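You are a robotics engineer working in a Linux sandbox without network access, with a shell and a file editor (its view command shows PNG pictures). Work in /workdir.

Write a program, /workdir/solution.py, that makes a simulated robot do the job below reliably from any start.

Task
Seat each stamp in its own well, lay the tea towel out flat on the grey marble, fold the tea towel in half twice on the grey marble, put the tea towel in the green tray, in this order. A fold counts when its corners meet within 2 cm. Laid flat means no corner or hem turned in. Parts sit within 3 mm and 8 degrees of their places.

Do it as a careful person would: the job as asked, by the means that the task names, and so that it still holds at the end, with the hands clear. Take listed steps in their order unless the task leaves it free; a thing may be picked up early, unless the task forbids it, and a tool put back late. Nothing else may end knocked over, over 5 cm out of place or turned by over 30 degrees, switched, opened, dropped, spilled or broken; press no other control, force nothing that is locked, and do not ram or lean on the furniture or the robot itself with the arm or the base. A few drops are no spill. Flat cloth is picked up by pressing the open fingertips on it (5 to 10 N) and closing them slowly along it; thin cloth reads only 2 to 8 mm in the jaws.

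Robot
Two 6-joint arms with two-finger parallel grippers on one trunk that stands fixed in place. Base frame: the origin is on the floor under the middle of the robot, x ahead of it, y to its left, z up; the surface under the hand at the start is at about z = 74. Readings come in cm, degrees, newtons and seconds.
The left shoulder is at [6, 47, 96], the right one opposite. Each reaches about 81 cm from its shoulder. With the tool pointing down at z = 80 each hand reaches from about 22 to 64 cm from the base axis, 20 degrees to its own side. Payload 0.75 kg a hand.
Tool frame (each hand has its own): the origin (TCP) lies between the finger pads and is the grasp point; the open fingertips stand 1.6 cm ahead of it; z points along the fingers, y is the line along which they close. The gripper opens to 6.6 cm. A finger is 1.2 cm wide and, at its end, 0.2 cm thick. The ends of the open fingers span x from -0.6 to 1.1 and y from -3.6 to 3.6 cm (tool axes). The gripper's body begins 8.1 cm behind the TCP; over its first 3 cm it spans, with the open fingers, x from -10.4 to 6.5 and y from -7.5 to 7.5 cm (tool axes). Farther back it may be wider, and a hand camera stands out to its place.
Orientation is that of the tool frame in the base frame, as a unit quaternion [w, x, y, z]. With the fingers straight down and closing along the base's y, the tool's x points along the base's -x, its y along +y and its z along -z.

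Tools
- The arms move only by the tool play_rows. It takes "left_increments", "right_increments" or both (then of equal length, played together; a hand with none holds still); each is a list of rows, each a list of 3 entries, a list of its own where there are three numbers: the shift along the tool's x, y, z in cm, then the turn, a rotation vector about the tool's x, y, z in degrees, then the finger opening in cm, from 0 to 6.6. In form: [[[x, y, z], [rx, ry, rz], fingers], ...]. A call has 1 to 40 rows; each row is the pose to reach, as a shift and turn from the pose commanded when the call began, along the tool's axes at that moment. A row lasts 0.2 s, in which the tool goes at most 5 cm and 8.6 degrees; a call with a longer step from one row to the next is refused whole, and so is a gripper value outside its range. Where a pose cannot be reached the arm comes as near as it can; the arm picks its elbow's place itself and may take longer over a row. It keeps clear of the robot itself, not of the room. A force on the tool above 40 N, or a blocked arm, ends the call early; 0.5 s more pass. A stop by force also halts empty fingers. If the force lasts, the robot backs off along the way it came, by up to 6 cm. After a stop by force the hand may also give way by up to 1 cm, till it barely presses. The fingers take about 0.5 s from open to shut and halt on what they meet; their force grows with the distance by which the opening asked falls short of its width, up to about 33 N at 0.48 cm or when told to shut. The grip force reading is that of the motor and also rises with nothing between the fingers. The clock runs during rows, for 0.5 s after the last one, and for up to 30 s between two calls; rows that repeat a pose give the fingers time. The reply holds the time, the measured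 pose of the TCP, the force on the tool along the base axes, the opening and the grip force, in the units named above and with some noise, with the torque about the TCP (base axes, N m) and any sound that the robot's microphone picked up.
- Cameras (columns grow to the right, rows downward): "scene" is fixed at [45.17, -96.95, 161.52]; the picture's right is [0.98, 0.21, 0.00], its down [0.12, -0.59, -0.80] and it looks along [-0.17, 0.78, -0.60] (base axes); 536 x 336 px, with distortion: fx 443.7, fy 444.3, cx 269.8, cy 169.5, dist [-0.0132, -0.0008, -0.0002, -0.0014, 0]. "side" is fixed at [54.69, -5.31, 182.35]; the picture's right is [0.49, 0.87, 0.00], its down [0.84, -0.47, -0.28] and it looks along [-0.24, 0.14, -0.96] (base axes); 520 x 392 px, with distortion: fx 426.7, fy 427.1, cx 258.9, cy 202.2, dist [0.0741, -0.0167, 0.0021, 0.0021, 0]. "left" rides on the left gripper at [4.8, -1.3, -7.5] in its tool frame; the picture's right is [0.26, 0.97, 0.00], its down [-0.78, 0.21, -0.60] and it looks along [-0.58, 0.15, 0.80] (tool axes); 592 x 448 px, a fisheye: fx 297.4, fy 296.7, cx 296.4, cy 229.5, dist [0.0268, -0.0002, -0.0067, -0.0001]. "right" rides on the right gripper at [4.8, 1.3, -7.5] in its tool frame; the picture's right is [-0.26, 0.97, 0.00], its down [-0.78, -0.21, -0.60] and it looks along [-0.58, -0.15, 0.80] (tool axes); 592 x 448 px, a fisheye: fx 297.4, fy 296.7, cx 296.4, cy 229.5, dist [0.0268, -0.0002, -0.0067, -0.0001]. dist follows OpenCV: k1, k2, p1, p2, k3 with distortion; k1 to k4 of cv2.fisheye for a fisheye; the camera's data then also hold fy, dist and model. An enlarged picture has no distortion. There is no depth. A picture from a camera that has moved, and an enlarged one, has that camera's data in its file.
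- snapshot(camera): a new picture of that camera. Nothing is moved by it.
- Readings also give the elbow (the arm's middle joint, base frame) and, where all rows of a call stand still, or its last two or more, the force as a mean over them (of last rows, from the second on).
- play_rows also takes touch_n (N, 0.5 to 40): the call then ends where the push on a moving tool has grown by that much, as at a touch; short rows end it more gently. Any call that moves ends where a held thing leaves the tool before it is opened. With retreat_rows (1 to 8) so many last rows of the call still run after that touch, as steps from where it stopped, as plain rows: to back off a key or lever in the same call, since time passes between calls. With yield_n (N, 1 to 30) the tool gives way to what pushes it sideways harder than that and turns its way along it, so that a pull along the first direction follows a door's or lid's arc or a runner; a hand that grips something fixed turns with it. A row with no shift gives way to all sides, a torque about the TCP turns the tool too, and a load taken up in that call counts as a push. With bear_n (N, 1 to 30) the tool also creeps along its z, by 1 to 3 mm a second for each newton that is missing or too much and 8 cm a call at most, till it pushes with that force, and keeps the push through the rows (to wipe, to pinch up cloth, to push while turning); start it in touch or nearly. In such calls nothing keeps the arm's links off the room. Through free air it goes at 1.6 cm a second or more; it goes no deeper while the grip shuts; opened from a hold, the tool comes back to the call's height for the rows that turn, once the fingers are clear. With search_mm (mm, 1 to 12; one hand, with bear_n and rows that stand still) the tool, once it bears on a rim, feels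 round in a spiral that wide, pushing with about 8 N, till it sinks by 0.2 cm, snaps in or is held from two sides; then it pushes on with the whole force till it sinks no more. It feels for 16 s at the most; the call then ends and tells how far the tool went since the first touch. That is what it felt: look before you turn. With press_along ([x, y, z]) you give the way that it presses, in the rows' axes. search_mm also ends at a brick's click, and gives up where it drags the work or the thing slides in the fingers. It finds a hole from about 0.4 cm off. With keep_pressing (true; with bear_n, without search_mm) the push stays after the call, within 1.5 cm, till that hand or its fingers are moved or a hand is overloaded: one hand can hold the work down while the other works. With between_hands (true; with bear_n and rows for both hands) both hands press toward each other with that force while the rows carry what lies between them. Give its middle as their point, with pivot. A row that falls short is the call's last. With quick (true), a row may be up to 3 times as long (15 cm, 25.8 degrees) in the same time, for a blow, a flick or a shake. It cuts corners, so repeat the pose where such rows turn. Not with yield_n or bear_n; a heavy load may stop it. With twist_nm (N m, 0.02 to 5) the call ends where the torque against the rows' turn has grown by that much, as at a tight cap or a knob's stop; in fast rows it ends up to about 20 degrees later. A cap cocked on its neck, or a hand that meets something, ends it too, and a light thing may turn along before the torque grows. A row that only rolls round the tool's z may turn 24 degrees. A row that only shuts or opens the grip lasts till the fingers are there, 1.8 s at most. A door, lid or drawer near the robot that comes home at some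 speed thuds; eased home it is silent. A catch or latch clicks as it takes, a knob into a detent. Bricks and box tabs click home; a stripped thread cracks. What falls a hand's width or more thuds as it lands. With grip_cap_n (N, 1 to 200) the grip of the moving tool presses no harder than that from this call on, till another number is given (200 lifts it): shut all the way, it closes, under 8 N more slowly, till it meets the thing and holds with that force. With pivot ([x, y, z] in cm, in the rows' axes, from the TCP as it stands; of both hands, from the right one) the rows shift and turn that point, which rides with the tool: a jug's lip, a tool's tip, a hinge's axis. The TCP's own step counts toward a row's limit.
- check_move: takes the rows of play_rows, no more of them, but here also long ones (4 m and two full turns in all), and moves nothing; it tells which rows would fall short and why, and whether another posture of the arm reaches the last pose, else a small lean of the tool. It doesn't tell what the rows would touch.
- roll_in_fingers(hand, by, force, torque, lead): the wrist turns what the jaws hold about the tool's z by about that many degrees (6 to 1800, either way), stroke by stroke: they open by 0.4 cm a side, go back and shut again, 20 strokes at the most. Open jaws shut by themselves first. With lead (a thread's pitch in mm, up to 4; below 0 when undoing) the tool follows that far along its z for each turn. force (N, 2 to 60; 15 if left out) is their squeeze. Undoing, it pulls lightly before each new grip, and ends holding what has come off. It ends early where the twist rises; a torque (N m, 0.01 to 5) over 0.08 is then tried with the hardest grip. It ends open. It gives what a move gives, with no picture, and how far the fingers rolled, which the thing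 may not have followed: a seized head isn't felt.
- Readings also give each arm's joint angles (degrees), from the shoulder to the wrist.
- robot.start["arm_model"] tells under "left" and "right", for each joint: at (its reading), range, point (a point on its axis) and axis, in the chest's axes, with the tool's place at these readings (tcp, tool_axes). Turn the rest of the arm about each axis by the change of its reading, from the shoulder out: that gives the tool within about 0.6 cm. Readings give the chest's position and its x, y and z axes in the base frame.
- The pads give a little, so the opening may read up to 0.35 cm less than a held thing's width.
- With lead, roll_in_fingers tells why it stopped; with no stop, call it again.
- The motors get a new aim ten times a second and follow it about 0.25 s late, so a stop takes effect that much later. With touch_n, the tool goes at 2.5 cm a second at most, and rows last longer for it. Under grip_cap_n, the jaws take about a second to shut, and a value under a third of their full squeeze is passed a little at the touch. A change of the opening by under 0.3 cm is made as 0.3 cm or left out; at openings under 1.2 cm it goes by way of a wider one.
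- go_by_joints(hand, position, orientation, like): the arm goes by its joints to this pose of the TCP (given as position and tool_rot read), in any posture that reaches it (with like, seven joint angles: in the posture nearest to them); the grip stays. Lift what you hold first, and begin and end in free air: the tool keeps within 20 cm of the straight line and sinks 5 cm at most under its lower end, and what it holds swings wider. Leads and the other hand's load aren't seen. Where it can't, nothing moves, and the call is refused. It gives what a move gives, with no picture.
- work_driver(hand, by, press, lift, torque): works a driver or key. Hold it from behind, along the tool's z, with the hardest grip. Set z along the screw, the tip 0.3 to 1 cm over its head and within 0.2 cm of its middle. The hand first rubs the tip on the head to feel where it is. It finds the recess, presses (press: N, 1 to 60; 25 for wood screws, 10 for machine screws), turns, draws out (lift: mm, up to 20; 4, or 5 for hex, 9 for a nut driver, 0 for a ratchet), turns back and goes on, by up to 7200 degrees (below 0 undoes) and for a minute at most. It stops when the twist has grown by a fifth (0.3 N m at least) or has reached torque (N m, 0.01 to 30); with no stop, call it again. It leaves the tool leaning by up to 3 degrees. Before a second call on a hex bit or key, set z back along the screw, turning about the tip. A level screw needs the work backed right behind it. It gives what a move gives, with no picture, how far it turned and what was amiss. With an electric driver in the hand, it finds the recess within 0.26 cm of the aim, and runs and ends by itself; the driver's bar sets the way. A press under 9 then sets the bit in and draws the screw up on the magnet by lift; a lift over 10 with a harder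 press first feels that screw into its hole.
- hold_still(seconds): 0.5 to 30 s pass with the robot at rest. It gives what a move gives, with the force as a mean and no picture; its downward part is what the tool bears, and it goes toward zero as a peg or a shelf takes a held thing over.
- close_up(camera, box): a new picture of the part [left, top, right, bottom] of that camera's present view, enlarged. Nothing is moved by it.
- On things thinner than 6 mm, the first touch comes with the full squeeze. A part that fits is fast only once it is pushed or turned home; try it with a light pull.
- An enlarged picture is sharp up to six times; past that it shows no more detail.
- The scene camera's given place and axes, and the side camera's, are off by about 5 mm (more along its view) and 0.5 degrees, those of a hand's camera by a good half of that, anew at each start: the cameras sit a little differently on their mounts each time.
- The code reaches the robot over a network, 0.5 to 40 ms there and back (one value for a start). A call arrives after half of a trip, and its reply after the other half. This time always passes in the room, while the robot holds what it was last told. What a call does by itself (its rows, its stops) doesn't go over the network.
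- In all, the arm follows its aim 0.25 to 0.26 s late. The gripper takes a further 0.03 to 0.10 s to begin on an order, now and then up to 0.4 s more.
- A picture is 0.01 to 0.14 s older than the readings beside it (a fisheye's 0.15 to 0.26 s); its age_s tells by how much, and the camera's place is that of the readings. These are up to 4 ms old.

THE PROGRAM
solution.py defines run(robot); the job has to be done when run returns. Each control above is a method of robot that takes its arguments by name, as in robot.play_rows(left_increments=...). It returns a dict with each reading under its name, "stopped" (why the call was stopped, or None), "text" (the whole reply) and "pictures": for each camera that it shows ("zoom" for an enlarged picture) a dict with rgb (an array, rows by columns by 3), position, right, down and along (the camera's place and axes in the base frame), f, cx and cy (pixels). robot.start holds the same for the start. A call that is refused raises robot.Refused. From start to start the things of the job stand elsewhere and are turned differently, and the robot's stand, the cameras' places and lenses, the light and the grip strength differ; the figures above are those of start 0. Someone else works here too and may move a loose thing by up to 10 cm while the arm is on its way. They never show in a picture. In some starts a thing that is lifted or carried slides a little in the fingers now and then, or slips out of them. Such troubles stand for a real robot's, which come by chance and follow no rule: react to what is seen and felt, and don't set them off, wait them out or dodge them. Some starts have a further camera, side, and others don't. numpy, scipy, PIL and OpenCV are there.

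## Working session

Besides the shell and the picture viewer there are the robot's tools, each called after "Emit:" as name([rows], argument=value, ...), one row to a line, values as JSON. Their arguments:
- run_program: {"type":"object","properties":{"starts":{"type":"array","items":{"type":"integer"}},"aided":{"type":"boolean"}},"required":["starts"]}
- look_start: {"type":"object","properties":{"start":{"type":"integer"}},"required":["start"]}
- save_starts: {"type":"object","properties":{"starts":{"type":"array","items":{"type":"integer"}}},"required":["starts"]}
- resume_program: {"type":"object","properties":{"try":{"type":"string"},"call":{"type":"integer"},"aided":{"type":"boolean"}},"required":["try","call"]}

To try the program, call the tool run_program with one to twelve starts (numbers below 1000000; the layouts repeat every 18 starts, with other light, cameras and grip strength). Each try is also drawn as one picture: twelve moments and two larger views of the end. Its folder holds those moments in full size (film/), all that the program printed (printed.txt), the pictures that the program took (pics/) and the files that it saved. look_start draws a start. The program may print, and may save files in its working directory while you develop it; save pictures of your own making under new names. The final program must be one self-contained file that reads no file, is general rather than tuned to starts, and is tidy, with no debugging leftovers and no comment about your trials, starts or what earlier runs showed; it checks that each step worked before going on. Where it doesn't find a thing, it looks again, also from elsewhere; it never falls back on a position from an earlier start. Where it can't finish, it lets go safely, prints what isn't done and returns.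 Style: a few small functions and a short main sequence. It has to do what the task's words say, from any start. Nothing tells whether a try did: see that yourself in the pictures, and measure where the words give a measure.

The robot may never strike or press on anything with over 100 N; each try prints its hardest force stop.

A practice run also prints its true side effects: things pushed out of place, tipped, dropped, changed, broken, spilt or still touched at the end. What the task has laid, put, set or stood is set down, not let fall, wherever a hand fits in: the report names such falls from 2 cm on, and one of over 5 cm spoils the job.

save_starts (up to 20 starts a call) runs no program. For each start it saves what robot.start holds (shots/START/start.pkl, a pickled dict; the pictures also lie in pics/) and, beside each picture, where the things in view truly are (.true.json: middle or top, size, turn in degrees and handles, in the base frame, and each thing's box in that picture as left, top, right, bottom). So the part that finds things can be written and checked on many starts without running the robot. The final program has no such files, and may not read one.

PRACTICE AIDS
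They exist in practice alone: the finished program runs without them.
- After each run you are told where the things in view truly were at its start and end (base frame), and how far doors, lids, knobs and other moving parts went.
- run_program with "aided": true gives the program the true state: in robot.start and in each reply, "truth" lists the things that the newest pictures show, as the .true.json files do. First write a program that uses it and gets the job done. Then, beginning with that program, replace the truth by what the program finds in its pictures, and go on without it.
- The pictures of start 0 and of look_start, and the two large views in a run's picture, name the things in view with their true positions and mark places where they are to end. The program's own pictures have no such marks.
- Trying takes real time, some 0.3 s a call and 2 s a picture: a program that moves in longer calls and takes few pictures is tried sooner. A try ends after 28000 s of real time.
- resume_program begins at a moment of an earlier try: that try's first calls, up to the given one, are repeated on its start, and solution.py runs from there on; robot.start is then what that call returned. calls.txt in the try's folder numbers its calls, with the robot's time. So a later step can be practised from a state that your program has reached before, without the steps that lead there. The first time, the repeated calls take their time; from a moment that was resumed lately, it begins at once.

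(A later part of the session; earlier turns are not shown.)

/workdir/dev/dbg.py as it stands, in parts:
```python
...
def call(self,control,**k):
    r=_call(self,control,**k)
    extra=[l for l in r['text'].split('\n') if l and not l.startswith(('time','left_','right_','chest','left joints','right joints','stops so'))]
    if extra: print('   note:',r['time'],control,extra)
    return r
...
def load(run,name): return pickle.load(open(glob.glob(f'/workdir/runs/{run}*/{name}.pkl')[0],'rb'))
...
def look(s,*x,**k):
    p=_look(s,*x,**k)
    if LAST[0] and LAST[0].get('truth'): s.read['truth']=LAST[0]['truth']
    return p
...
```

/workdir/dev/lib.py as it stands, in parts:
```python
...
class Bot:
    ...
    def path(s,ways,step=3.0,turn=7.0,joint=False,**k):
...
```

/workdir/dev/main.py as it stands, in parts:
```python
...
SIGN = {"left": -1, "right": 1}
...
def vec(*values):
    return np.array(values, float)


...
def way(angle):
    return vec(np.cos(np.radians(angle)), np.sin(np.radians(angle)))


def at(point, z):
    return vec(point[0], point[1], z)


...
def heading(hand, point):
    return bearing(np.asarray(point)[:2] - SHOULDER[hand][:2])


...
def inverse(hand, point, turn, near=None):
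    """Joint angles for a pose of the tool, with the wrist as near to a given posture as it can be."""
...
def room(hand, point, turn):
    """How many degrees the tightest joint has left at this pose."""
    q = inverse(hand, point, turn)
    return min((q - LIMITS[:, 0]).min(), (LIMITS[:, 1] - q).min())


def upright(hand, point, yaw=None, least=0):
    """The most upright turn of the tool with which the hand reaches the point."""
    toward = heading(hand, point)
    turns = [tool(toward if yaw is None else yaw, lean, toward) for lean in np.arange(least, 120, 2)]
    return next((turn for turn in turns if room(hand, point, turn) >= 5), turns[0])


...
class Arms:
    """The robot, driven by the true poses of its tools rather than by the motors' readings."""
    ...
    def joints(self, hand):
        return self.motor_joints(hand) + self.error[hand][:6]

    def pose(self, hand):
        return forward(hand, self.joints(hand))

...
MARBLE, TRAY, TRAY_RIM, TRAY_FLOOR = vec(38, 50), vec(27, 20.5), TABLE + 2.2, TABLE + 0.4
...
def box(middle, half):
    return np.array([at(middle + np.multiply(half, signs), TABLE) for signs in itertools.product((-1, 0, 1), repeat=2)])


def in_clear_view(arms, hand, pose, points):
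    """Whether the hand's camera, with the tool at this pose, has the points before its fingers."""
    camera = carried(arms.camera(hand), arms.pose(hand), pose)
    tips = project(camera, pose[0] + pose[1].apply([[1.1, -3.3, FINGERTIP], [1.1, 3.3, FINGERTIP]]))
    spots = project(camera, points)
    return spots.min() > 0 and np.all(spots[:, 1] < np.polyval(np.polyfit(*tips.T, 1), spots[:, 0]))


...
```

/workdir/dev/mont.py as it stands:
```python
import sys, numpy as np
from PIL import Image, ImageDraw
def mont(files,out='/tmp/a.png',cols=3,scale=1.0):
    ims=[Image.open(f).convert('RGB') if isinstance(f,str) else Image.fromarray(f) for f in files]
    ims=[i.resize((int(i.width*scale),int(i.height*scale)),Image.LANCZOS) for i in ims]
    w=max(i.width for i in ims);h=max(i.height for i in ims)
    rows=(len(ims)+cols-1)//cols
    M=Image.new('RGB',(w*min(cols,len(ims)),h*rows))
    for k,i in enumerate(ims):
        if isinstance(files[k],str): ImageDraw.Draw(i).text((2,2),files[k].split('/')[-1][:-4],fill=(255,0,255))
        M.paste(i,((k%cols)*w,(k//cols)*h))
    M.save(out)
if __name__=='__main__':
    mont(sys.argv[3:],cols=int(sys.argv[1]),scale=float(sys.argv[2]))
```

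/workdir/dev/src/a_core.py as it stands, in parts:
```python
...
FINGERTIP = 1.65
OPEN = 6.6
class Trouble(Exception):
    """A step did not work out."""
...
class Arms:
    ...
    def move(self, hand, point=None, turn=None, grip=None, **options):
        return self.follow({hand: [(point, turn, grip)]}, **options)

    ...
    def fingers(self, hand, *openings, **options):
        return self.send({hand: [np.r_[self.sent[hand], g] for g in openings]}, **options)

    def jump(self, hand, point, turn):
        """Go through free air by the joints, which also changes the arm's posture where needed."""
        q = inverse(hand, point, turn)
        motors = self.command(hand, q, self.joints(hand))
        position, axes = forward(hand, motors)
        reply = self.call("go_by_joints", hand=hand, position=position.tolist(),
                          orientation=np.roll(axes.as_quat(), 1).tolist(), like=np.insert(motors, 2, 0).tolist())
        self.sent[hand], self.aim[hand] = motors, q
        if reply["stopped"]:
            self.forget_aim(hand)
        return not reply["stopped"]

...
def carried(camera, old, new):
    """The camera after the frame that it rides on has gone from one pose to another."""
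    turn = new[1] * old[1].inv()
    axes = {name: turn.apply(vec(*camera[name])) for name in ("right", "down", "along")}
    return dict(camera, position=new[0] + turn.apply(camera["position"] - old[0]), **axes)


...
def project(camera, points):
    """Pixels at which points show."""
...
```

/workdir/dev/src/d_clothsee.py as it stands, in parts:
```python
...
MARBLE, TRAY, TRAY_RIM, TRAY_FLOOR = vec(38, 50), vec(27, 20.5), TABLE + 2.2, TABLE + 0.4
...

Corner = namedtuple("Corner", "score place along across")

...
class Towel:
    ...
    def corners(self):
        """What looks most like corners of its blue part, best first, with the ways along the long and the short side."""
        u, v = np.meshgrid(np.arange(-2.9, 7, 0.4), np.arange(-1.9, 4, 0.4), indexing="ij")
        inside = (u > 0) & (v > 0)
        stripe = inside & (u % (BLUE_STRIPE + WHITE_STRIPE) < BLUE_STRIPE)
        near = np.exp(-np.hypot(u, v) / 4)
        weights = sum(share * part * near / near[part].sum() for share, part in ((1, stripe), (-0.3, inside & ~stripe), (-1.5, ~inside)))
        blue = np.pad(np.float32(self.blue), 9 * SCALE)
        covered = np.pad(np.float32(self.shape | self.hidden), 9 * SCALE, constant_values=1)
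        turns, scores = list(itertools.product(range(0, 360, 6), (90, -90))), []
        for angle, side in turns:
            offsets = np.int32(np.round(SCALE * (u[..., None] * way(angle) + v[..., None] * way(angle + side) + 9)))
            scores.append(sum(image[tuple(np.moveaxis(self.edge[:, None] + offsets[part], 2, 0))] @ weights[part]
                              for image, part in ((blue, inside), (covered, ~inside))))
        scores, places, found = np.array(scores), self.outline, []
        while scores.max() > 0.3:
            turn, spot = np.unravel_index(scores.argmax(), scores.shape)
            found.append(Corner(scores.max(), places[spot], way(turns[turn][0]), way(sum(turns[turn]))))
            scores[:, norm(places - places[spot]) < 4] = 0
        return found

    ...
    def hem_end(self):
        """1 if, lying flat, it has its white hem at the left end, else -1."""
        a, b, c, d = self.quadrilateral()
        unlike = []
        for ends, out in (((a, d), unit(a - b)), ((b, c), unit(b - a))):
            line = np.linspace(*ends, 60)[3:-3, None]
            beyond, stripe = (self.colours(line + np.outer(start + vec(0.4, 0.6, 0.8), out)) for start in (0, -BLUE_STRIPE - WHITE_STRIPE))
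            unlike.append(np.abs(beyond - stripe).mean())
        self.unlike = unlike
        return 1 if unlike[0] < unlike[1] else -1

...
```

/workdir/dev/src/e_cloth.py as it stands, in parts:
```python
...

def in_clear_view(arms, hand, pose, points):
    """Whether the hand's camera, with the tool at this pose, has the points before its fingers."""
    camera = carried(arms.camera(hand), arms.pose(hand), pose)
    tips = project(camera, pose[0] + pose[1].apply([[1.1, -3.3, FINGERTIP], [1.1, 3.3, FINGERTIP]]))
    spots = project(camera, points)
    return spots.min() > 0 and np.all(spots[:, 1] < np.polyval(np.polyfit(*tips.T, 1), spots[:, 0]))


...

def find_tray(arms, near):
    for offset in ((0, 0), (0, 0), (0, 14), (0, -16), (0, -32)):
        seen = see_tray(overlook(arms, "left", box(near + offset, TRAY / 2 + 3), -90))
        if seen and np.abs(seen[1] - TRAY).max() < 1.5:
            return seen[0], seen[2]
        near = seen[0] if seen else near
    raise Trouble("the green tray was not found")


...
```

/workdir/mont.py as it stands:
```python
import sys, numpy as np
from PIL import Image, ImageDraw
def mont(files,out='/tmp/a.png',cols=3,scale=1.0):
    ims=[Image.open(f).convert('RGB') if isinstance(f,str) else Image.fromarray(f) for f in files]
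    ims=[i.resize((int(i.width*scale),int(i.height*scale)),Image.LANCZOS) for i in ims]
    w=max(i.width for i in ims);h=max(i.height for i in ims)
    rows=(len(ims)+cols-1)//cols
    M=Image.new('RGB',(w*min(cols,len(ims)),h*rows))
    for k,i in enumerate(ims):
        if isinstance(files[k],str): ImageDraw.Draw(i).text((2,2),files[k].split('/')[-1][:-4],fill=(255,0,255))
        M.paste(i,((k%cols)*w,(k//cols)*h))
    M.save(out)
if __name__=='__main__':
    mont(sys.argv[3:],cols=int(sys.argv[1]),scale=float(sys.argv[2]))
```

```bash
cd /workdir; cat dev/dbg.py; cat solution.py; cat dev/build.py
```

```text
"""dev helpers: logging arms, state save/restore for resume"""
import sys,time,pickle,os,glob
sys.path.insert(0,'/workdir/dev')
import main
from main import *
np.set_printoptions(precision=2,suppress=True,linewidth=200)
T0=time.time()
_call=Arms.call
def call(self,control,**k):
    r=_call(self,control,**k)
    extra=[l for l in r['text'].split('\n') if l and not l.startswith(('time','left_','right_','chest','left joints','right joints','stops so'))]
    if extra: print('   note:',r['time'],control,extra)
    return r
Arms.call=call
def show(a,tag,*hs):
    print(f"[{a.read['time']:.1f}s/{time.time()-T0:.0f}s] {tag}",*[f"{h} at {a.pose(h)[0]} off {a.pose(h)[0]-a.goal(h)[0]} F{a.read[h+'_force']} gap {a.gap(h)} q{a.joints(h).round().astype(int)}" for h in hs])
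def thing(src,name):
    for t in (src.read if isinstance(src,Arms) else src).get('truth') or []:
        if t['name']==name: return t
def keep(name,obj): pickle.dump(obj,open(name+'.pkl','wb'))
def load(run,name): return pickle.load(open(glob.glob(f'/workdir/runs/{run}*/{name}.pkl')[0],'rb'))
def quiet():
    sys.stdout=open('log.txt','w',buffering=1)
def draw(pic,solids,pose,spots=None):
    im=np.array(pic['rgb']).copy()
    if spots is not None:
        for u,v in spots.astype(int): im[v,u]=(0,255,255)
    for s in solids:
        c=project(pic,placed(s,pose)); cv2.polylines(im,[np.int32(cv2.convexHull(np.float32(c))*16)],True,(0,0,0),1,cv2.LINE_AA,4)
    return im
NPIC=[0]
def save(tag,im):
    os.makedirs('dbg',exist_ok=True); NPIC[0]+=1; cv2.imwrite(f'dbg/{NPIC[0]:03d}_{tag}.jpg',np.ascontiguousarray(im[...,::-1])); return NPIC[0]
def short(v):
    if isinstance(v,np.ndarray): return str(v) if v.size<25 else f'array{v.shape}'
    if isinstance(v,(tuple,list)): return '('+', '.join(short(x) for x in v[:8])+')'
    if isinstance(v,Rot): return 'R'
    if isinstance(v,dict): return 'pic' if 'rgb' in v else '{'+', '.join(f'{k}:{short(x)}' for k,x in v.items())+'}'
    if isinstance(v,Arms): return ''
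    if isinstance(v,float): return f'{v:.2f}'
    return str(v)
ARMS=[None]
def trace(*names):
    for n in names:
        def wrapf(f,n):
            def g(*a,**k):
                if a and isinstance(a[0],Arms): ARMS[0]=a[0]
                try: r=f(*a,**k)
                except Trouble as e:
                    print(f'[{ARMS[0].read["time"]:.0f}s] {n} raised',e); raise
                A=ARMS[0]
                print(f'[{A.read["time"] if A else 0:.0f}s/{time.time()-T0:.0f}] {n}{short([x for x in a if isinstance(x,str)])} ->',short(r)); return r
            return g
        setattr(main,n,wrapf(getattr(main,n),n))
def watch_fits():
    _fo=main.fit_outline
    def fo(picture,solids,spots,g,f):
        r=_fo(picture,solids,spots,g,f); n=save('fit',draw(picture,solids,r[0],spots)); keep(f'dbg/{n:03d}',(picture,g,f)); print('     fit',n,r[0],round(r[1],2),'moved',r[0]-g[0]); return r
    main.fit_outline=fo

def watch_moves():
    _lo=Arms.lower_onto
    def lo(s,h,p,R,**k):
        r=_lo(s,h,p,R,**k); print('     lower_onto miss',s.pose(h)[0]-p,s.gap(h)); return r
    Arms.lower_onto=lo
    _ph=main.press_home
    def ph(a,seat,turn):
        r=_ph(a,seat,turn); print('     press_home',r,a.pose('right')[0]-seat,a.read['right_force']); return r
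    main.press_home=ph

# ---- checkpoints for resume_program
def ncalls():
    return NC[0]
NC=[0]
class Counting:
    def __init__(s,robot): s._r=robot; s.start=robot.start; s.Refused=robot.Refused
    def __getattr__(s,n):
        f=getattr(s._r,n)
        def g(**k):
            NC[0]+=1; r=f(**k); LAST[0]=r; return r
        return g
LAST=[None]
def checkpoint(a,tag,**extra):
    a.wait(); st={k:v for k,v in a.__dict__.items() if k!='robot'}
    keep('cp_'+tag,dict(state=st,start=a.robot.start,n=NC[0],extra=extra)); print('CHECKPOINT',tag,'call',NC[0],'time',a.read['time'])
def begin(robot):
    """Arms, and the extras of the checkpoint if this is a resumed run"""
    quiet(); r=Counting(robot)
    if robot.start['time']<0.01: a=Arms(r); ARMS[0]=a; return a,None
    for f in sorted(glob.glob('/workdir/runs/*/cp_*.pkl')):
        c=pickle.load(open(f,'rb')); rd=c['state']['read']
        if abs(rd['time']-robot.start['time'])<0.3 and norm(vec(*rd['left_position'])-robot.start['left_position'])<0.3 and norm(vec(*rd['right_position'])-robot.start['right_position'])<0.3:
            r.start=c['start']; a=Arms(r); a.__dict__.update(c['state']); a.read.update(robot.start); NC[0]=c['n']; ARMS[0]=a; print('resumed',f); return a,dict(c['extra'],tag=f.split('cp_')[1][:-4])
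    raise SystemExit('no checkpoint')
def corners(a):
    t=thing(a,'tea towel'); return None if t is None else np.array(t['own_corners'])
def towel(a,tag=''):
    t=thing(a,'tea towel'); print('   towel',tag,*((t['own_corners'],t['lies_open'],'top',t['top_z']) if t else ['unseen']))
def shot(a,tag,pic):
    n=save(tag,pic['rgb']); keep(f'dbg/{n:03d}_{tag}',dict(pic=pic,towel=thing(a,'tea towel'),truth=a.read.get('truth')))
_look=Arms.look
def look(s,*x,**k):
    p=_look(s,*x,**k)
    if LAST[0] and LAST[0].get('truth'): s.read['truth']=LAST[0]['truth']
    return p
Arms.look=look
def draw_towel(T,C=None,true=None):
    im=T.rgb.copy(); px=lambda p:tuple(np.int32((np.asarray(p)[:2]-T.points[0,0,:2])[::-1]*SCALE).tolist())
    cv2.drawContours(im,cv2.findContours(np.uint8(T.shape),cv2.RETR_EXTERNAL,cv2.CHAIN_APPROX_NONE)[0],-1,(255,255,0),1)
    for s,c,l,w in C or []:
        if s<0.45: continue
        cv2.line(im,px(c),px(c+5*l),(255,0,0),2); cv2.line(im,px(c),px(c+2.5*w),(0,255,0),2); cv2.putText(im,'%d'%(100*s),px(c-2*l-2*w),0,0.45,(0,0,0),1,cv2.LINE_AA)
    for i,c in enumerate([] if true is None else true): cv2.circle(im,px(c),3,(255,0,255),-1)
    return im
def tray(a,tag=''):
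    t=thing(a,'green tray'); print('   tray',tag,t and {k:v for k,v in t.items() if k not in('name','box','size')})
def variant(name):
    os.makedirs('/workdir/locks',exist_ok=True)
    for i in range(99):
        try: os.mkdir(f'/workdir/locks/{name}_{i}'); print('VARIANT',i,time.strftime('%H:%M:%S')); return i
        except FileExistsError: pass
def survey_dbg(a,yc,tag):
    a.follow({h:[(None,None,OPEN)] for h in HANDS}); a.park('right')
    area=np.array([[x,yc+y,74] for x in (21,61) for y in (-26,0,26)],float)
    pic=overlook(a,area); shot(a,tag,pic); towel(a); return pic
def P(h,p,yaw=None,g=None): return (p,upright(h,p,yaw),g)
def meet(a):
    c=corners(a); print('   meet 03/12',norm(c[0]-c[3]).round(1),norm(c[1]-c[2]).round(1),'01/23',norm(c[0]-c[1]).round(1),norm(c[2]-c[3]).round(1),'02/13',norm(c[0]-c[2]).round(1),norm(c[1]-c[3]).round(1))
def pinch2(a,h,spot,turn,width,force=6):
    point = at(spot, TABLE + 0.8) - turn.apply(TIPS)
    a.follow({h: [(point + [0, 0, 4], turn, width), (point, None, None)]}, step=1.5)
    down = turn.inv().apply([0, 0, -1]).tolist()
    a.fingers(h, *[width] * 5, bear_n=force, press_along=down)
    for _ in range(3):
        g=a.gap(h); ok=a.fingers(h, g/2, 0, 0, bear_n=force, press_along=down)
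        if ok: break
def TP(h,p,yaw=None,g=None):
    """pose that puts the fingertips at p"""
    R=upright(h,p+[0,0,1.65],yaw); return (p-R.apply(TIPS),R,g)

def watch_cloth():
    """log the towel steps with the truth"""
    def after(name,f):
        g0=getattr(main,name)
        def g(*a,**k):
            A=a[0]
            try: r=g0(*a,**k)
            except Trouble as e: print(f'[{A.read["time"]:.0f}s] {name} raised',e); raise
            print(f'[{A.read["time"]:.0f}s/{time.time()-T0:.0f}] {name}',*[x for x in a if isinstance(x,str)],end=' '); f(A,a,r); return r
        setattr(main,name,g)
    def tw(A):
        t=thing(A,'tea towel'); return 'unseen' if t is None else f"{t['own_corners']} {t['lies_open']} top {t['top_z']}".replace(', ',',')
    def pin(A,a,r):
        h=a[1]; p,R=A.pose(h); tip=p+R.apply(TIPS); c=corners(A)
        print('spot',a[2],'miss',tip-at(a[2],74),'lean',round(np.degrees(np.arccos(-R.apply([0,0,1])[2]))),'w',a[4],'gap',A.gap(h),'' if c is None else f'nearest c{norm(c-tip).argmin()} {norm(c-tip).min():.1f}')
    after('pinch',pin)
    after('lift',lambda A,a,r:print(r,[A.gap(h) for h in a[1:]],tw(A)))
    after('stretch',lambda A,a,r:print(round(r,1),[A.gap(h) for h in HANDS],tw(A)))
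    after('trail',lambda A,a,r:print(a[2],tw(A)))
    after('lay',lambda A,a,r:print(tw(A)))
    after('let_go',lambda A,a,r:print(tw(A)))
    after('take_corner',lambda A,a,r:print(r))
    after('find_tray',lambda A,a,r:print(r,(thing(A,'green tray') or {}).get('centre'),(thing(A,'green tray') or {}).get('yaw')))
    def sv(A,a,r):
        print('sides',norm(np.roll(r.quadrilateral(),-1,0)-r.quadrilateral()),'misfit',round(r.misfit(42.8,30.2),2),round(r.misfit(42.8,15.1),2),'hem',r.hem_end(),np.round(r.unlike,2),tw(A))
    after('survey',sv)
    after('see_packet',lambda A,a,r:print('sides',norm(np.roll(r.quadrilateral(),-1,0)-r.quadrilateral()),'misfit',round(r.misfit(20.8,15.1),2),tw(A),corner_gap(A)))
    _i=Towel.__init__
    def init(s,pic,low,high,height=TABLE):
        A=ARMS[0]; n=NPIC[0]+1; os.makedirs('dbg',exist_ok=True); keep(f'dbg/{n:03d}',dict(pic=pic,low=low,high=high,height=height,towel=thing(A,'tea towel')))
        try: _i(s,pic,low,high,height)
        except Trouble: save('none',pic['rgb']); raise
        caller=sys._getframe(1).f_code.co_name
        save(caller,draw_towel(s,s.corners() if caller in('survey','take_corner') else None,corners(A)))
    Towel.__init__=init
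def corner_gap(a):
    c=corners(a); return None if c is None else f'MAX {norm(c[:,None]-c).max():.1f} flat {norm(c[:,None,:2]-c[:,:2]).max():.1f}'
import sys; sys.path.insert(0,'/workdir/dev')
from dbg import *
def run(robot):
    a,cp=begin(robot); watch_cloth()
    try:
        if cp is None:
            main.calibrate(a); site=main.Site(a); print('site',site.__dict__,thing(robot.start,'grey marble')); checkpoint(a,'site',site=site); tag='site'
        else: site,tag=cp['site'],cp['tag']
        towel=main.spread(a,site); hem=towel.hem_end(); checkpoint(a,'flat',site=site)
        strip=main.fold_lengthwise(a,site,towel); checkpoint(a,'fold1',site=site,hem=hem)
        packet=main.fold_across(a,site,strip,hem); checkpoint(a,'fold2',site=site,hem=hem)
        main.put_in_tray(a,site,packet,hem); tray(a)
    except (Trouble,robot.Refused) as e:
        print('FAILED',repr(e))
    except Exception:
        import traceback; print(traceback.format_exc())
import glob
open('/workdir/dev/main.py','w').write('\n\n'.join(open(f).read() for f in sorted(glob.glob('/workdir/dev/src/*.py'))))
```

```bash
cd /workdir; ls runs/051_start13/ runs/051_start13/dbg | head -120; cut -c1-230 runs/051_start13/log.txt | head -90
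```

```text
runs/051_start13/:
calls.txt
cp_site.pkl
dbg
film
film.png
log.txt
pics
printed.txt
solution.py

runs/051_start13/dbg:
001.pkl
001_survey.jpg
002.pkl
002_take_corner.jpg
003.pkl
003_take_corner.jpg
004.pkl
004_take_corner.jpg
005.pkl
005_take_corner.jpg
006.pkl
006_survey.jpg
007.pkl
007_take_corner.jpg
008.pkl
008_take_corner.jpg
009.pkl
009_take_corner.jpg
010.pkl
010_take_corner.jpg
011.pkl
011_take_corner.jpg
012.pkl
012_take_corner.jpg
013.pkl
013_take_corner.jpg
014.pkl
014_take_corner.jpg
015.pkl
015_take_corner.jpg
016.pkl
016_take_corner.jpg
017.pkl
017_survey.jpg
018.pkl
018_take_corner.jpg
019.pkl
019_take_corner.jpg
020.pkl
020_take_corner.jpg
021.pkl
021_take_corner.jpg
022.pkl
022_take_corner.jpg
023.pkl
023_take_corner.jpg
024.pkl
024_take_corner.jpg
025.pkl
025_take_corner.jpg
026.pkl
026_take_corner.jpg
027.pkl
027_survey.jpg
028.pkl
028_take_corner.jpg
029.pkl
029_take_corner.jpg
[59s/82] find_tray (array([40.38, 47.58]), -4.830421447753906) None None
site {'marble': array([40.67, 15.33]), 'tray': array([40.38, 47.58]), 'tray_turn': -4.830421447753906, 'edge': np.float64(19.666666666666565), 'low': np.float64(-9.666666666667453), 'middle': np.float64(13.326041118282284)} {'name
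CHECKPOINT site call 49 time 59.7
[66s/91] survey sides [22.88  9.1  25.65 12.98] misfit 16.23 15.32 hem -1 [0.57 0.29] [[40.6,2.8,74.1],[47.1,16.2,74.1],[35.8,28.5,74.1],[44.8,20.7,77.6]] 0.21 top 79.0
[71s/97] take_corner left False
[88s/138] pinch left spot [42.35  4.17] miss [ 0.27 -0.11  0.31] lean 1 w 2.8 gap 0.0 nearest c0 2.7
[89s/145] lift left False [0.0] [[41.3,1.9,74.1],[47.3,16.1,74.1],[35.8,28.5,74.1],[44.9,20.5,77.5]] 0.22 top 79.1
[109s/202] pinch left spot [42.81  4.07] miss [0.22 0.01 0.47] lean 1 w 3.3 gap 0.07 nearest c0 3.8
[110s/208] lift left False [0.07] [[41.9,0.6,74.1],[47.5,15.1,74.1],[35.9,28.5,74.1],[44.9,19.1,77.4]] 0.22 top 78.5
[126s/246] pinch left spot [43.56  2.3 ] miss [-0.03 -0.13  0.5 ] lean 4 w 4.0 gap 0.0 nearest c0 3.7
[127s/251] lift left False [0.0] [[43.0,-1.6,74.1],[47.8,13.5,74.1],[37.9,30.8,74.1],[45.0,17.3,77.3]] 0.24 top 78.4
[128s/252] take_corner left False
[141s/272] pinch left spot [37.   29.17] miss [ 0.   -0.1   0.13] lean 0 w 4.0 gap 0.0 nearest c2 2.0
[142s/276] lift left False [0.0] [[43.0,-1.6,74.1],[47.8,13.5,74.1],[37.9,30.8,74.1],[45.0,17.3,77.3]] 0.24 top 78.4
the towel could not be picked up; starting anew
[154s/291] survey sides [28.44 10.94 27.53 11.73] misfit 14.82 11.75 hem 1 [0.32 0.35] [[43.0,-1.6,74.1],[47.8,13.5,74.1],[37.9,30.8,74.1],[45.0,17.3,77.3]] 0.24 top 78.4
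[158s/297] take_corner left False
[173s/321] pinch left spot [37.29 29.24] miss [ 0.26 -0.13  0.1 ] lean 1 w 2.8 gap 0.76 nearest c2 1.8
[174s/324] lift left True [0.23] [[42.9,-1.3,74.1],[47.8,13.6,74.1],[38.9,30.6,76.7],[44.6,17.8,77.4]] 0.23 top 78.4
[174s/324] take_corner left True
[187s/367] trail 0 [[40.3,-0.2,74.1],[49.0,22.3,76.2],[45.1,23.6,104.8],[37.6,17.8,74.1]] 0.22 top 105.8
[212s/442] pinch right spot [39.51  0.5 ] miss [0.11 0.32 0.24] lean 1 w 2.8 gap 0.81 nearest c0 1.6
[213s/447] lift right True [0.21] [[40.8,-0.4,74.1],[48.7,22.5,75.9],[45.2,23.6,104.5],[37.5,17.6,74.1]] 0.21 top 105.5
[213s/447] take_corner right True
[226s/484] stretch 50.9 [0.23, 0.21] [[27.8,-8.7,99.1],[29.2,24.5,85.4],[28.0,45.8,106.7],[25.5,5.4,93.9]] 0.13 top 108.4
[235s/515] lay [[48.6,-10.4,74.1],[27.3,22.0,74.1],[54.1,35.3,77.1],[36.4,-1.9,74.3]] 0.49 top 78.5
[238s/525] let_go left [[48.7,-10.4,74.1],[27.3,21.8,74.1],[55.3,35.4,74.1],[36.5,-1.9,74.3]] 0.51 top 78.5
[259s/594] pinch left spot [28.03 20.97] miss [ 0.42 -0.06  0.17] lean 1 w 2.8 gap 0.0 nearest c1 1.3
[260s/598] lift left False [0.0] [[48.9,-10.4,74.1],[26.3,21.2,74.1],[53.5,36.8,74.4],[36.7,-1.9,74.3]] 0.53 top 78.4
[277s/654] pinch left spot [27.47 20.57] miss [ 0.15 -0.1   0.15] lean 1 w 3.3 gap 0.25 nearest c1 1.2
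[278s/658] lift left True [0.25] [[48.9,-10.4,74.1],[27.1,21.4,76.9],[51.4,37.0,74.1],[36.6,-1.9,74.3]] 0.52 top 78.2
[278s/658] take_corner left True
[288s/700] stretch 45.2 [0.25, 0.21] [[25.1,-3.6,100.8],[27.9,40.2,106.9],[31.5,26.6,83.4],[25.3,8.9,98.0]] 0.15 top 109.6
[297s/733] lay [[47.4,-8.1,74.4],[53.9,35.1,77.1],[27.4,25.2,74.2],[43.4,6.9,74.8]] 0.43 top 78.7
[300s/744] let_go left [[47.5,-8.1,74.5],[52.1,34.7,74.2],[27.5,25.2,74.2],[43.4,6.8,74.8]] 0.43 top 78.7
[320s/808] pinch left spot [28.17 24.31] miss [0.23 0.2  0.13] lean 0 w 2.8 gap 0.21 nearest c2 0.7
[321s/811] lift left True [0.18] [[47.6,-8.4,74.6],[50.1,34.4,74.2],[28.7,25.0,76.9],[43.1,6.5,74.8]] 0.42 top 78.5
[321s/811] take_corner left True
[333s/861] stretch 50.5 [0.18, 0.21] [[26.8,-5.8,99.1],[32.5,24.1,95.0],[27.8,44.4,107.0],[25.3,9.8,100.3]] 0.14 top 111.0
[341s/903] lay [[47.9,-9.0,74.5],[35.4,25.7,74.6],[53.9,34.3,77.3],[45.0,7.6,76.6]] 0.32 top 78.7
[345s/914] let_go left [[48.1,-9.1,74.5],[35.4,25.7,74.7],[55.0,34.8,75.7],[45.0,7.6,76.6]] 0.32 top 78.7
[363s/995] pinch left spot [32.87 21.97] miss [ 0.01 -0.04  0.2 ] lean 1 w 2.8 gap 0.28 nearest c1 4.0
[364s/1001] lift left True [0.25] [[48.1,-9.1,74.5],[33.2,24.0,74.1],[53.4,35.2,75.6],[45.1,7.5,76.7]] 0.31 top 78.5
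[364s/1001] take_corner left True
[368s/1014] let_go left right [[47.0,-8.6,74.5],[33.3,24.3,74.7],[53.5,35.4,75.5],[47.8,8.0,77.8]] 0.36 top 77.8
[375s/1024] survey sides [42.47 15.88 33.81 21.98] misfit 11.02 8.68 hem -1 [0.32 0.2 ] [[47.0,-8.6,74.5],[33.3,24.3,74.7],[53.5,35.4,75.5],[47.8,8.0,77.8]] 0.36 top 77.8
[391s/1047] pinch left spot [47.45 -6.37] miss [ 0.49 -0.29  0.33] lean 27 w 2.8 gap 0.0 nearest c0 2.2
[392s/1050] lift left False [0.0] [[47.3,-8.4,74.5],[33.3,24.3,74.7],[53.4,35.4,75.5],[48.4,8.0,77.7]] 0.36 top 77.7
[416s/1088] pinch left spot [48.02 -6.25] miss [ 0.53 -0.5   0.31] lean 27 w 3.3 gap 0.14 nearest c0 2.0
[418s/1091] lift left False [0.0] [[47.4,-8.1,74.5],[33.3,24.3,74.7],[53.4,35.4,75.5],[49.0,7.9,77.8]] 0.37 top 77.8
[436s/1126] pinch left spot [48.96 -6.27] miss [ 0.64 -0.47  0.34] lean 29 w 4.0 gap 0.0 nearest c0 2.2
[438s/1130] lift left False [0.0] [[49.0,-8.7,74.5],[33.3,24.3,74.7],[53.4,35.4,75.5],[57.1,11.0,74.1]] 0.41 top 76.9
[439s/1132] take_corner left False
[451s/1161] pinch left spot [31.62 20.74] miss [ 0.17 -0.13  0.26] lean 1 w 2.8 gap 0.71 nearest c1 3.5
[452s/1168] lift left True [0.28] [[48.9,-8.4,74.5],[31.6,23.4,75.4],[50.7,36.0,75.6],[56.6,11.3,74.1]] 0.4 top 77.6
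[452s/1168] take_corner left True
[464s/1225] trail 0 [[39.6,17.0,74.1],[43.6,23.5,103.5],[41.3,33.2,82.5],[40.9,-1.5,74.1]] 0.27 top 105.5
[488s/1324] pinch right spot [43.59 -1.72] miss [0.09 0.28 0.2 ] lean 3 w 2.8 gap 0.0 nearest c3 2.1
   note: 490.4 play_rows ['stopped in row 4 (right hand): the held thing left the tool; the commanded pose is now the measured one']
[490s/1333] lift right False [0.0] [[39.6,17.0,74.1],[43.7,23.6,103.4],[42.8,33.3,82.3],[41.6,-1.9,74.2]] 0.27 top 105.4
[508s/1400] pinch right spot [44.3  -1.64] miss [-0.43  0.01  0.2 ] lean 4 w 3.3 gap 0.23 nearest c3 1.4
   note: 509.7 play_rows ['stopped in row 4 (right hand): the held thing left the tool; the commanded pose is now the measured one']
[510s/1407] lift right False [0.0] [[39.5,17.0,74.1],[43.7,23.5,103.3],[42.6,33.4,82.2],[42.5,-2.3,74.2]] 0.28 top 105.3
[523s/1457] pinch right spot [44.54 -1.74] miss [-0.62 -0.03  0.11] lean 3 w 4.0 gap 0.41 nearest c3 1.1
[524s/1465] lift right True [0.41] [[38.2,16.2,74.1],[43.7,23.5,103.2],[42.6,33.1,82.0],[43.3,-2.8,76.8]] 0.28 top 105.2
[524s/1465] take_corner right True
[537s/1522] stretch 51.2 [0.28, 0.39] [[29.4,8.1,87.9],[27.9,46.9,104.2],[26.7,29.6,88.6],[27.8,-8.1,107.3]] 0.14 top 108.7
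[545s/1550] lay [[30.8,0.0,74.1],[53.0,36.4,76.8],[32.1,26.0,74.4],[54.2,-8.2,76.9]] 0.51 top 78.5
[548s/1561] let_go left [[30.9,-0.1,74.1],[51.0,36.9,75.4],[32.1,25.9,74.6],[54.3,-8.2,76.9]] 0.52 top 78.4
[562s/1603] pinch left spot [32.67 24.98] miss [ 0.27 -0.19  0.16] lean 1 w 2.8 gap 0.18 nearest c2 1.5
[564s/1607] lift left True [0.18] [[31.0,-0.3,74.1],[49.8,37.0,75.4],[32.9,26.1,77.4],[54.3,-8.2,76.8]] 0.51 top 78.2
[564s/1607] take_corner left True
[572s/1640] stretch 42.6 [0.18, 0.39] [[28.7,14.5,93.4],[31.8,31.8,83.4],[27.5,37.6,107.5],[27.2,-7.7,107.3]] 0.13 top 109.0
[580s/1667] lay [[39.4,11.8,74.6],[30.7,30.9,75.1],[53.9,35.2,77.9],[53.7,-8.2,77.1]] 0.38 top 79.1
[584s/1674] let_go left right [[39.4,11.9,74.7],[30.8,30.9,75.1],[55.0,34.7,76.8],[53.1,-8.4,74.1]] 0.41 top 77.1
[591s/1682] survey sides [44.52 43.44  2.29 25.3 ] misfit 31.17 31.17 hem 1 [0.19 0.46] [[39.4,11.9,74.7],[30.8,30.9,75.1],[55.0,34.7,76.8],[53.1,-8.4,74.1]] 0.41 top 77.1
[605s/1705] pinch left spot [54.3 33.3] miss [ 0.15 -0.15  0.13] lean 0 w 2.8 gap 0.85 nearest c2 2.5
[606s/1708] lift left True [0.85] [[39.6,12.4,74.6],[31.6,31.4,75.0],[55.2,34.3,78.9],[53.1,-8.4,74.1]] 0.4 top 78.9
[606s/1708] take_corner left True
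[619s/1750] pinch right spot [53.27 -5.39] miss [0.14 0.3  0.33] lean 15 w 2.8 gap 0.39 nearest c3 2.2
[620s/1754] lift right True [0.39] [[39.8,12.5,74.6],[32.1,31.7,75.0],[55.5,34.2,79.5],[51.5,-6.0,76.1]] 0.4 top 79.5
[620s/1754] take_corner right True
[627s/1783] stretch 40.1 [0.83, 0.39] [[27.0,10.5,95.3],[32.8,28.3,82.0],[28.3,34.9,108.4],[27.3,-8.6,106.5]] 0.13 top 109.6
[635s/1815] lay [[41.4,9.2,74.9],[31.1,28.4,74.9],[54.2,33.4,78.5],[53.8,-8.8,76.5]] 0.38 top 79.5
[639s/1824] let_go left right [[41.4,9.1,74.9],[31.1,28.4,74.9],[54.3,32.6,77.4],[53.3,-9.7,74.6]] 0.4 top 77.4
FAILED Trouble('the towel could not be laid flat')
```

```bash
cd /workdir; python3 dev/mont.py 6 0.8 runs/051_start13/dbg/*.jpg; python3 -c "
from PIL import Image; print(Image.open('/tmp/a.png').size)"; ls runs/051_start13/film; ls runs/051_start13/dbg/*.jpg | wc -l
```

```text
(1728, 1200)
00_0s.png
01_25s.png
02_58s.png
03_88s.png
04_115s.png
05_144s.png
06_192s.png
07_250s.png
08_314s.png
09_388s.png
10_515s.png
11_639s.png
29
```

View /tmp/a.png

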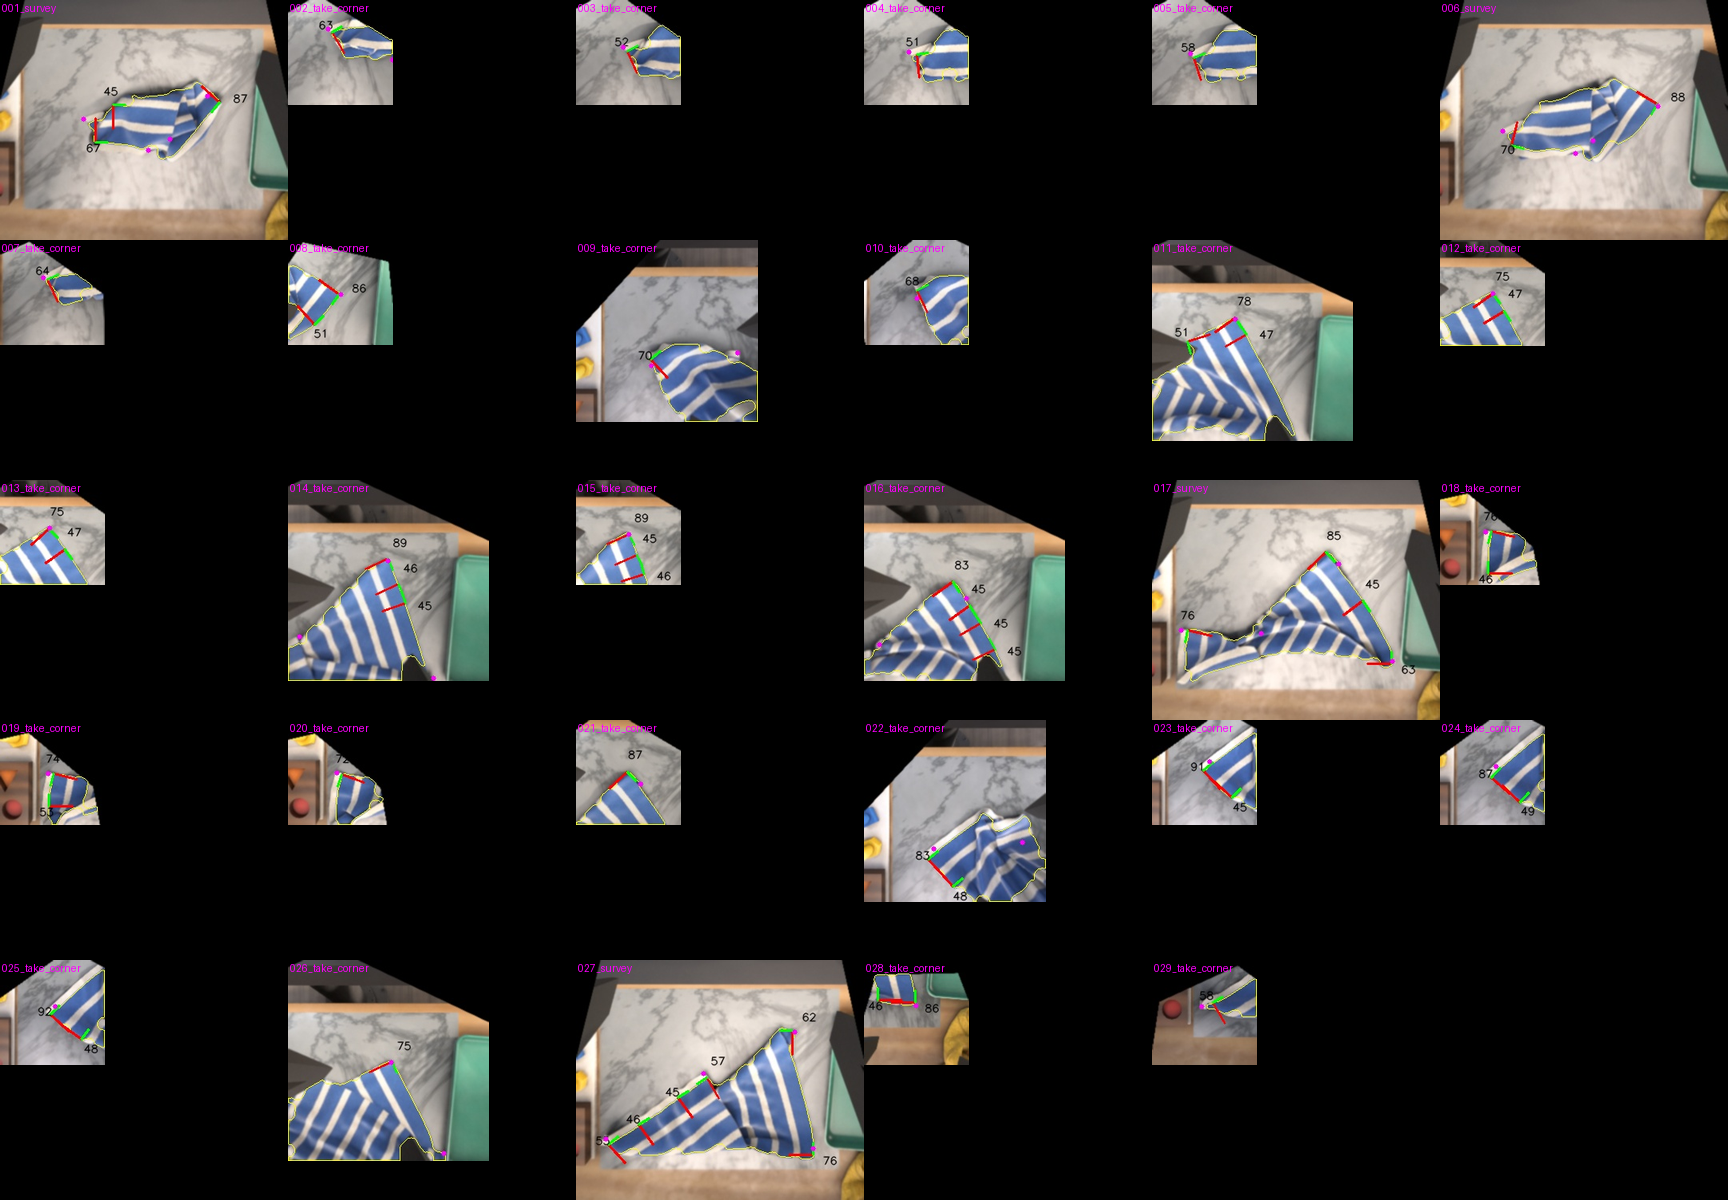

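```bash
cd /workdir
tail -5 runs/051_start2/calls.txt | cut -c1-300; cut -c1-300 runs/051_start2/log.txt | tail -5; sed -n 1,60p dev/src/c_stamps.py; ls start0/pics
```

```text
47 59.6 s hold_still
48 59.6 s close_up
49 60.7 s hold_still
50 61.4 s go_by_joints
51 62.7 s play_rows
[60s/85] find_tray (array([39.84, 56.76]), 11.888689041137695) None None
site {'marble': array([41.5, 25.5]), 'tray': array([39.84, 56.76]), 'tray_turn': 11.888689041137695, 'edge': np.float64(20.499999999999893), 'low': np.float64(0.4999999999990621), 'middle': np.float64(22.327891603791286)} {'name': 'grey marble', 'top': [41.0, 25.0, 74.0], 'size': [50.0, 38.0], 'yaw'
CHECKPOINT site call 49 time 60.7
FAILED Refused('it found no way there; nothing moved')
def colour_spots(picture):
    """Name and place of each patch that has a stamp's colour and about its size."""
    eye = picture["position"]
    points = grid(eye - 35, eye + 35, RIM, 5)
    label = tints(redraw(picture, points))
    spots = []
    for index, name in enumerate(STAMPS):
        parts, count = ndimage.label(ndimage.binary_opening(label == index, np.ones((3, 3))))
        for part in range(1, count + 1):
            patch = points[parts == part]
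            if 2.5 < len(patch) / 25 < 30 and np.ptp(patch, axis=0).max() < 9 and norm(patch.mean(0) - eye) < 1.7 * (eye[2] - RIM):
                spots.append((name, patch.mean(0)))
    return spots


def holder_among(spots):
    """The pose of the holder that puts most wells at spots of their colours; None unless five are."""
    best, most = None, 4.0
    for (one, here), (two, there) in itertools.combinations(spots, 2):
        if one != two:
            turn = bearing(there - here) - bearing(np.subtract(STAMPS[two][2], STAMPS[one][2]))
            holder = np.r_[here - rz(turn).apply(at(STAMPS[one][2], 0)), wrap(turn), 0, 0]
            score = sum(max(0, 1 - (norm(place - well_place(holder, name)) / 2) ** 2) for name, place in spots)
            if score > most:
                best, most = holder, score
    return best


def around(point, reach, height=STAMP_HEIGHT):
    return point[:3] + list(itertools.product((-reach, reach), (-reach, reach), (0, height)))


# ---------------------------------------------------------------- seating the stamps

STAMP_HAND = "right"
GRASP_HEIGHT = 3.3
CARRY_HEIGHT = WELL_FLOOR + STAMP_HEIGHT + 0.9


def view_from_above(arms, hand, point, height, spin=0, near=None):
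    """A picture in which the point shows clear of the fingers; enlarged to what is near it, if that is given."""
    yaw = heading(hand, point) + spin
    place = at(point[:2] + 1.5 * way(yaw), height)
    turn = upright(hand, place, yaw)
    if norm(arms.goal(hand)[0] - place) > 25:
        arms.jump(hand, place, turn)
    else:
        arms.follow({hand: [(at(arms.goal(hand)[0], max(arms.goal(hand)[0][2], 84)), None, None), (place, turn, None)]})
    return arms.look(hand, near)


def measure_holder(arms, holder, empty):
    """Pose of the holder from a close look at its empty wells; None if it is not about there."""
    picture = view_from_above(arms, STAMP_HAND, holder, 93, 0, around(holder, 10, 0))
    for _ in range(3):
        holder, fit = see_wells(picture, holder, empty, (2, 2, 0.02, 10, 0.01, 0.01))
    return holder if fit > 0.5 else None


def find_holder(arms, empty, last=None):
000_left.json
000_left.png
000_right.json
000_right.png
000_scene.json
000_scene.png
000_side.json
000_side.png
```

View /workdir/runs/051_start13/film/10_515s.png

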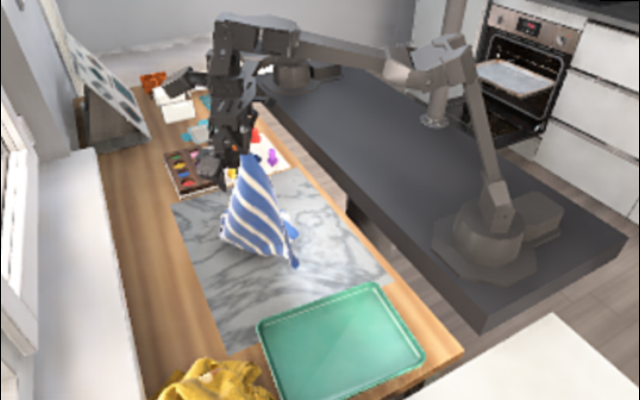

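```bash
cd /workdir; cat > /tmp/t.py <<'E'
import sys; sys.path.insert(0,'/workdir/dev')
from dbg import *
c=pickle.load(open('/workdir/runs/051_start2/cp_site.pkl','rb'))
class R: start=c['start']
a=Arms(R); a.__dict__.update(c['state']); site=c['extra']['site']
print(a.pose('left')[0],a.joints('left'))
def ov(hand,points,yaw=0):
    centre, yaw = points.mean(0)[:2], yaw + 15 * SIGN[hand]
    for height, back in itertools.product(range(87, 130, 4), range(-2, 30, 2)):
        place = at(centre - back * way(yaw) - max(height - 93, 0) / 2.5 * way(heading(hand, centre)), height)
        turn = upright(hand, place, yaw)
        if in_clear_view(a, hand, (place, turn), points): break
    print(place,inverse(hand,place,turn),room(hand,place,turn),np.degrees(np.arccos(-turn.apply([0,0,1])[2])))
for yc in (5,15,25,30):
    ov('left',box(vec(41,yc),MARBLE/2+[2,1]))
    ov('left',box(vec(41,yc),MARBLE/2+2))
E
python3 /tmp/t.py
```

```text
[ 33.21  60.43 119.01] [ -26.33   -5.62   70.89    0.09  114.45 -131.43]
[  5.25  22.69 127.  ] [ 91.77 -15.32  63.43  -0.   119.89  76.77] 6.111273127951122 11.999999999999988
[  5.25  22.69 127.  ] [ 91.77 -15.32  63.43  -0.   119.89  76.77] 6.111273127951122 11.999999999999988
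[  3.92  31.42 127.  ] [ 97.62 -31.68  75.79  -0.   119.89  82.62] 6.113147562764979 15.999999999999947
[  3.92  31.42 127.  ] [ 97.62 -31.68  75.79  -0.   119.89  82.62] 6.113147562764979 15.999999999999947
[  2.44  39.48 127.  ] [115.35 -46.26  82.5   -0.   119.76 100.35] 6.242568875318639 23.999999999999957
[  2.44  39.48 127.  ] [115.35 -46.26  82.5   -0.   119.76 100.35] 6.242568875318639 23.999999999999957
[  1.72  43.19 127.  ] [138.31 -36.64  75.55  -0.   141.09 123.31] -15.089996901521971 0.0
[  1.72  43.19 127.  ] [138.31 -36.64  75.55  -0.   141.09 123.31] -15.089996901521971 0.0
```

```bash
cd /workdir; cp -r dev/src dev/src_051; python3 - <<'E'
import re
p='dev/src/a_core.py'; s=open(p).read()
s=s.replace('''        reply = self.call("go_by_joints", hand=hand, position=position.tolist(),
                          orientation=np.roll(axes.as_quat(), 1).tolist(), like=np.insert(motors, 2, 0).tolist())
''','''        try:
            reply = self.call("go_by_joints", hand=hand, position=position.tolist(),
                              orientation=np.roll(axes.as_quat(), 1).tolist(), like=np.insert(motors, 2, 0).tolist())
        except self.robot.Refused:
            return self.move(hand, point, turn)
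''')
open(p,'w').write(s)

p='dev/src/d_clothsee.py'; s=open(p).read()
s=s.replace('''Corner = namedtuple("Corner", "score place along across")''','''Corner = namedtuple("Corner", "score place along across sense")''')
s=s.replace('''way(turns[turn][0]), way(sum(turns[turn]))))''','''way(turns[turn][0]), way(sum(turns[turn])), turns[turn][1] // 90))''')
s=s.replace("        self.unlike = unlike\n","")
open(p,'w').write(s)

p='dev/src/e_cloth.py'; s=open(p).read()
a=s.index('def in_clear_view'); b=s.index('def find_tray')
s=s[:a]+'''def out_of_view(arms, hand, pose, points):
    """By how many pixels points would lie outside of the picture or behind the fingertips, with the tool at this pose."""
    camera = carried(arms.camera(hand), arms.pose(hand), pose)
    tips = project(camera, pose[0] + pose[1].apply([[1.1, -3.3, FINGERTIP], [1.1, 3.3, FINGERTIP]]))
    spots = project(camera, points)
    return max(0, -3 * spots.min(), (spots[:, 1] - np.polyval(np.polyfit(*tips.T, 1), spots[:, 0])).max())


def overlook(arms, hand, points, yaw=0):
    """A picture of these points, from as low and as nearly overhead as will show them best."""
    centre, yaw, views = points.mean(0)[:2], yaw + 15 * SIGN[hand], []
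    for height, back in itertools.product(range(87, 130, 5), range(-2, 24, 3)):
        place = at(centre - back * way(yaw) - max(height - 93, 0) / 2.5 * way(heading(hand, centre)), height)
        turn = upright(hand, place, yaw)
        if room(hand, place, turn) >= 5 and place[0] > 10:
            views.append((out_of_view(arms, hand, (place, turn), points), place, turn))
            if views[-1][0] == 0:
                break
    if not views:
        raise Trouble("there is no place to look from")
    arms.fingers(hand, OPEN)
    arms.jump(hand, *min(views, key=lambda view: view[0])[1:])
    return arms.look(hand, points)


'''+s[b:]
open(p,'w').write(s)
E
python3 dev/build.py; cat > /tmp/t.py <<'E'
import sys; sys.path.insert(0,'/workdir/dev')
from dbg import *
c=pickle.load(open('/workdir/runs/051_start2/cp_site.pkl','rb'))
class R: start=c['start']
a=Arms(R); a.__dict__.update(c['state']); site=c['extra']['site']
def jump(h,p,t):
    print(p,inverse(h,p,t),'lean',np.degrees(np.arccos(-t.apply([0,0,1])[2])).round(),'out',out_of_view(a,h,(p,t),PTS))
a.jump=jump; a.fingers=lambda *x:0; a.look=lambda *x:0
for yc in (5,15,25,30):
  for half in (MARBLE/2+[2,1],MARBLE/2+[0,0]):
    t=time.time(); PTS=box(vec(41,yc),half); overlook(a,'left',PTS); print(time.time()-t)
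for y in (37,47,57):
    PTS=box(vec(41,y),TRAY/2+3); overlook(a,'left',PTS,-90)
E
python3 /tmp/t.py
```

```text
[ 25.53  17.26 127.  ] [ 56.71   2.61  44.8   -0.   114.59  41.71] lean 18.0 out 31.628898384331222
0.29943156242370605
[ 25.53  17.26 127.  ] [ 56.71   2.61  44.8   -0.   114.59  41.71] lean 18.0 out 6.91903895905503
0.2943115234375
[ 27.1   25.21 127.  ] [ 45.92  -3.71  51.34   0.   120.37  30.92] lean 12.0 out 33.28027306953763
0.2852764129638672
[ 27.1   25.21 127.  ] [ 45.92  -3.71  51.34   0.   120.37  30.92] lean 12.0 out 20.328857514553732
0.284853458404541
[ 25.62  33.27 127.  ] [ 34.98 -15.97  64.01  -0.   119.96  19.98] lean 12.0 out 32.29985509035586
0.28276658058166504
[ 25.62  33.27 127.  ] [ 34.98 -15.97  64.01  -0.   119.96  19.98] lean 12.0 out 20.504611869831223
0.2773559093475342
[ 13.31  40.08 127.  ] [ 43.41 -42.95  81.39  -0.   119.56  28.41] lean 22.0 out 17.38036100972883
0.2971382141113281
[ 13.31  40.08 127.  ] [ 43.41 -42.95  81.39  -0.   119.56  28.41] lean 22.0 out 12.140758913683499
0.30462050437927246
[ 29.33  38.25 122.  ] [ 20.55 -12.81  71.92   0.   120.89 -84.45] lean 0.0 out 0
[ 29.66  47.97 122.  ] [  -2.34  -16.33   75.22   -0.    119.1  -107.34] lean 2.0 out 0
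[ 28.18  54.23 127.  ] [ -18.05  -17.04   64.95    0.    120.09 -123.05] lean 12.0 out 0
```

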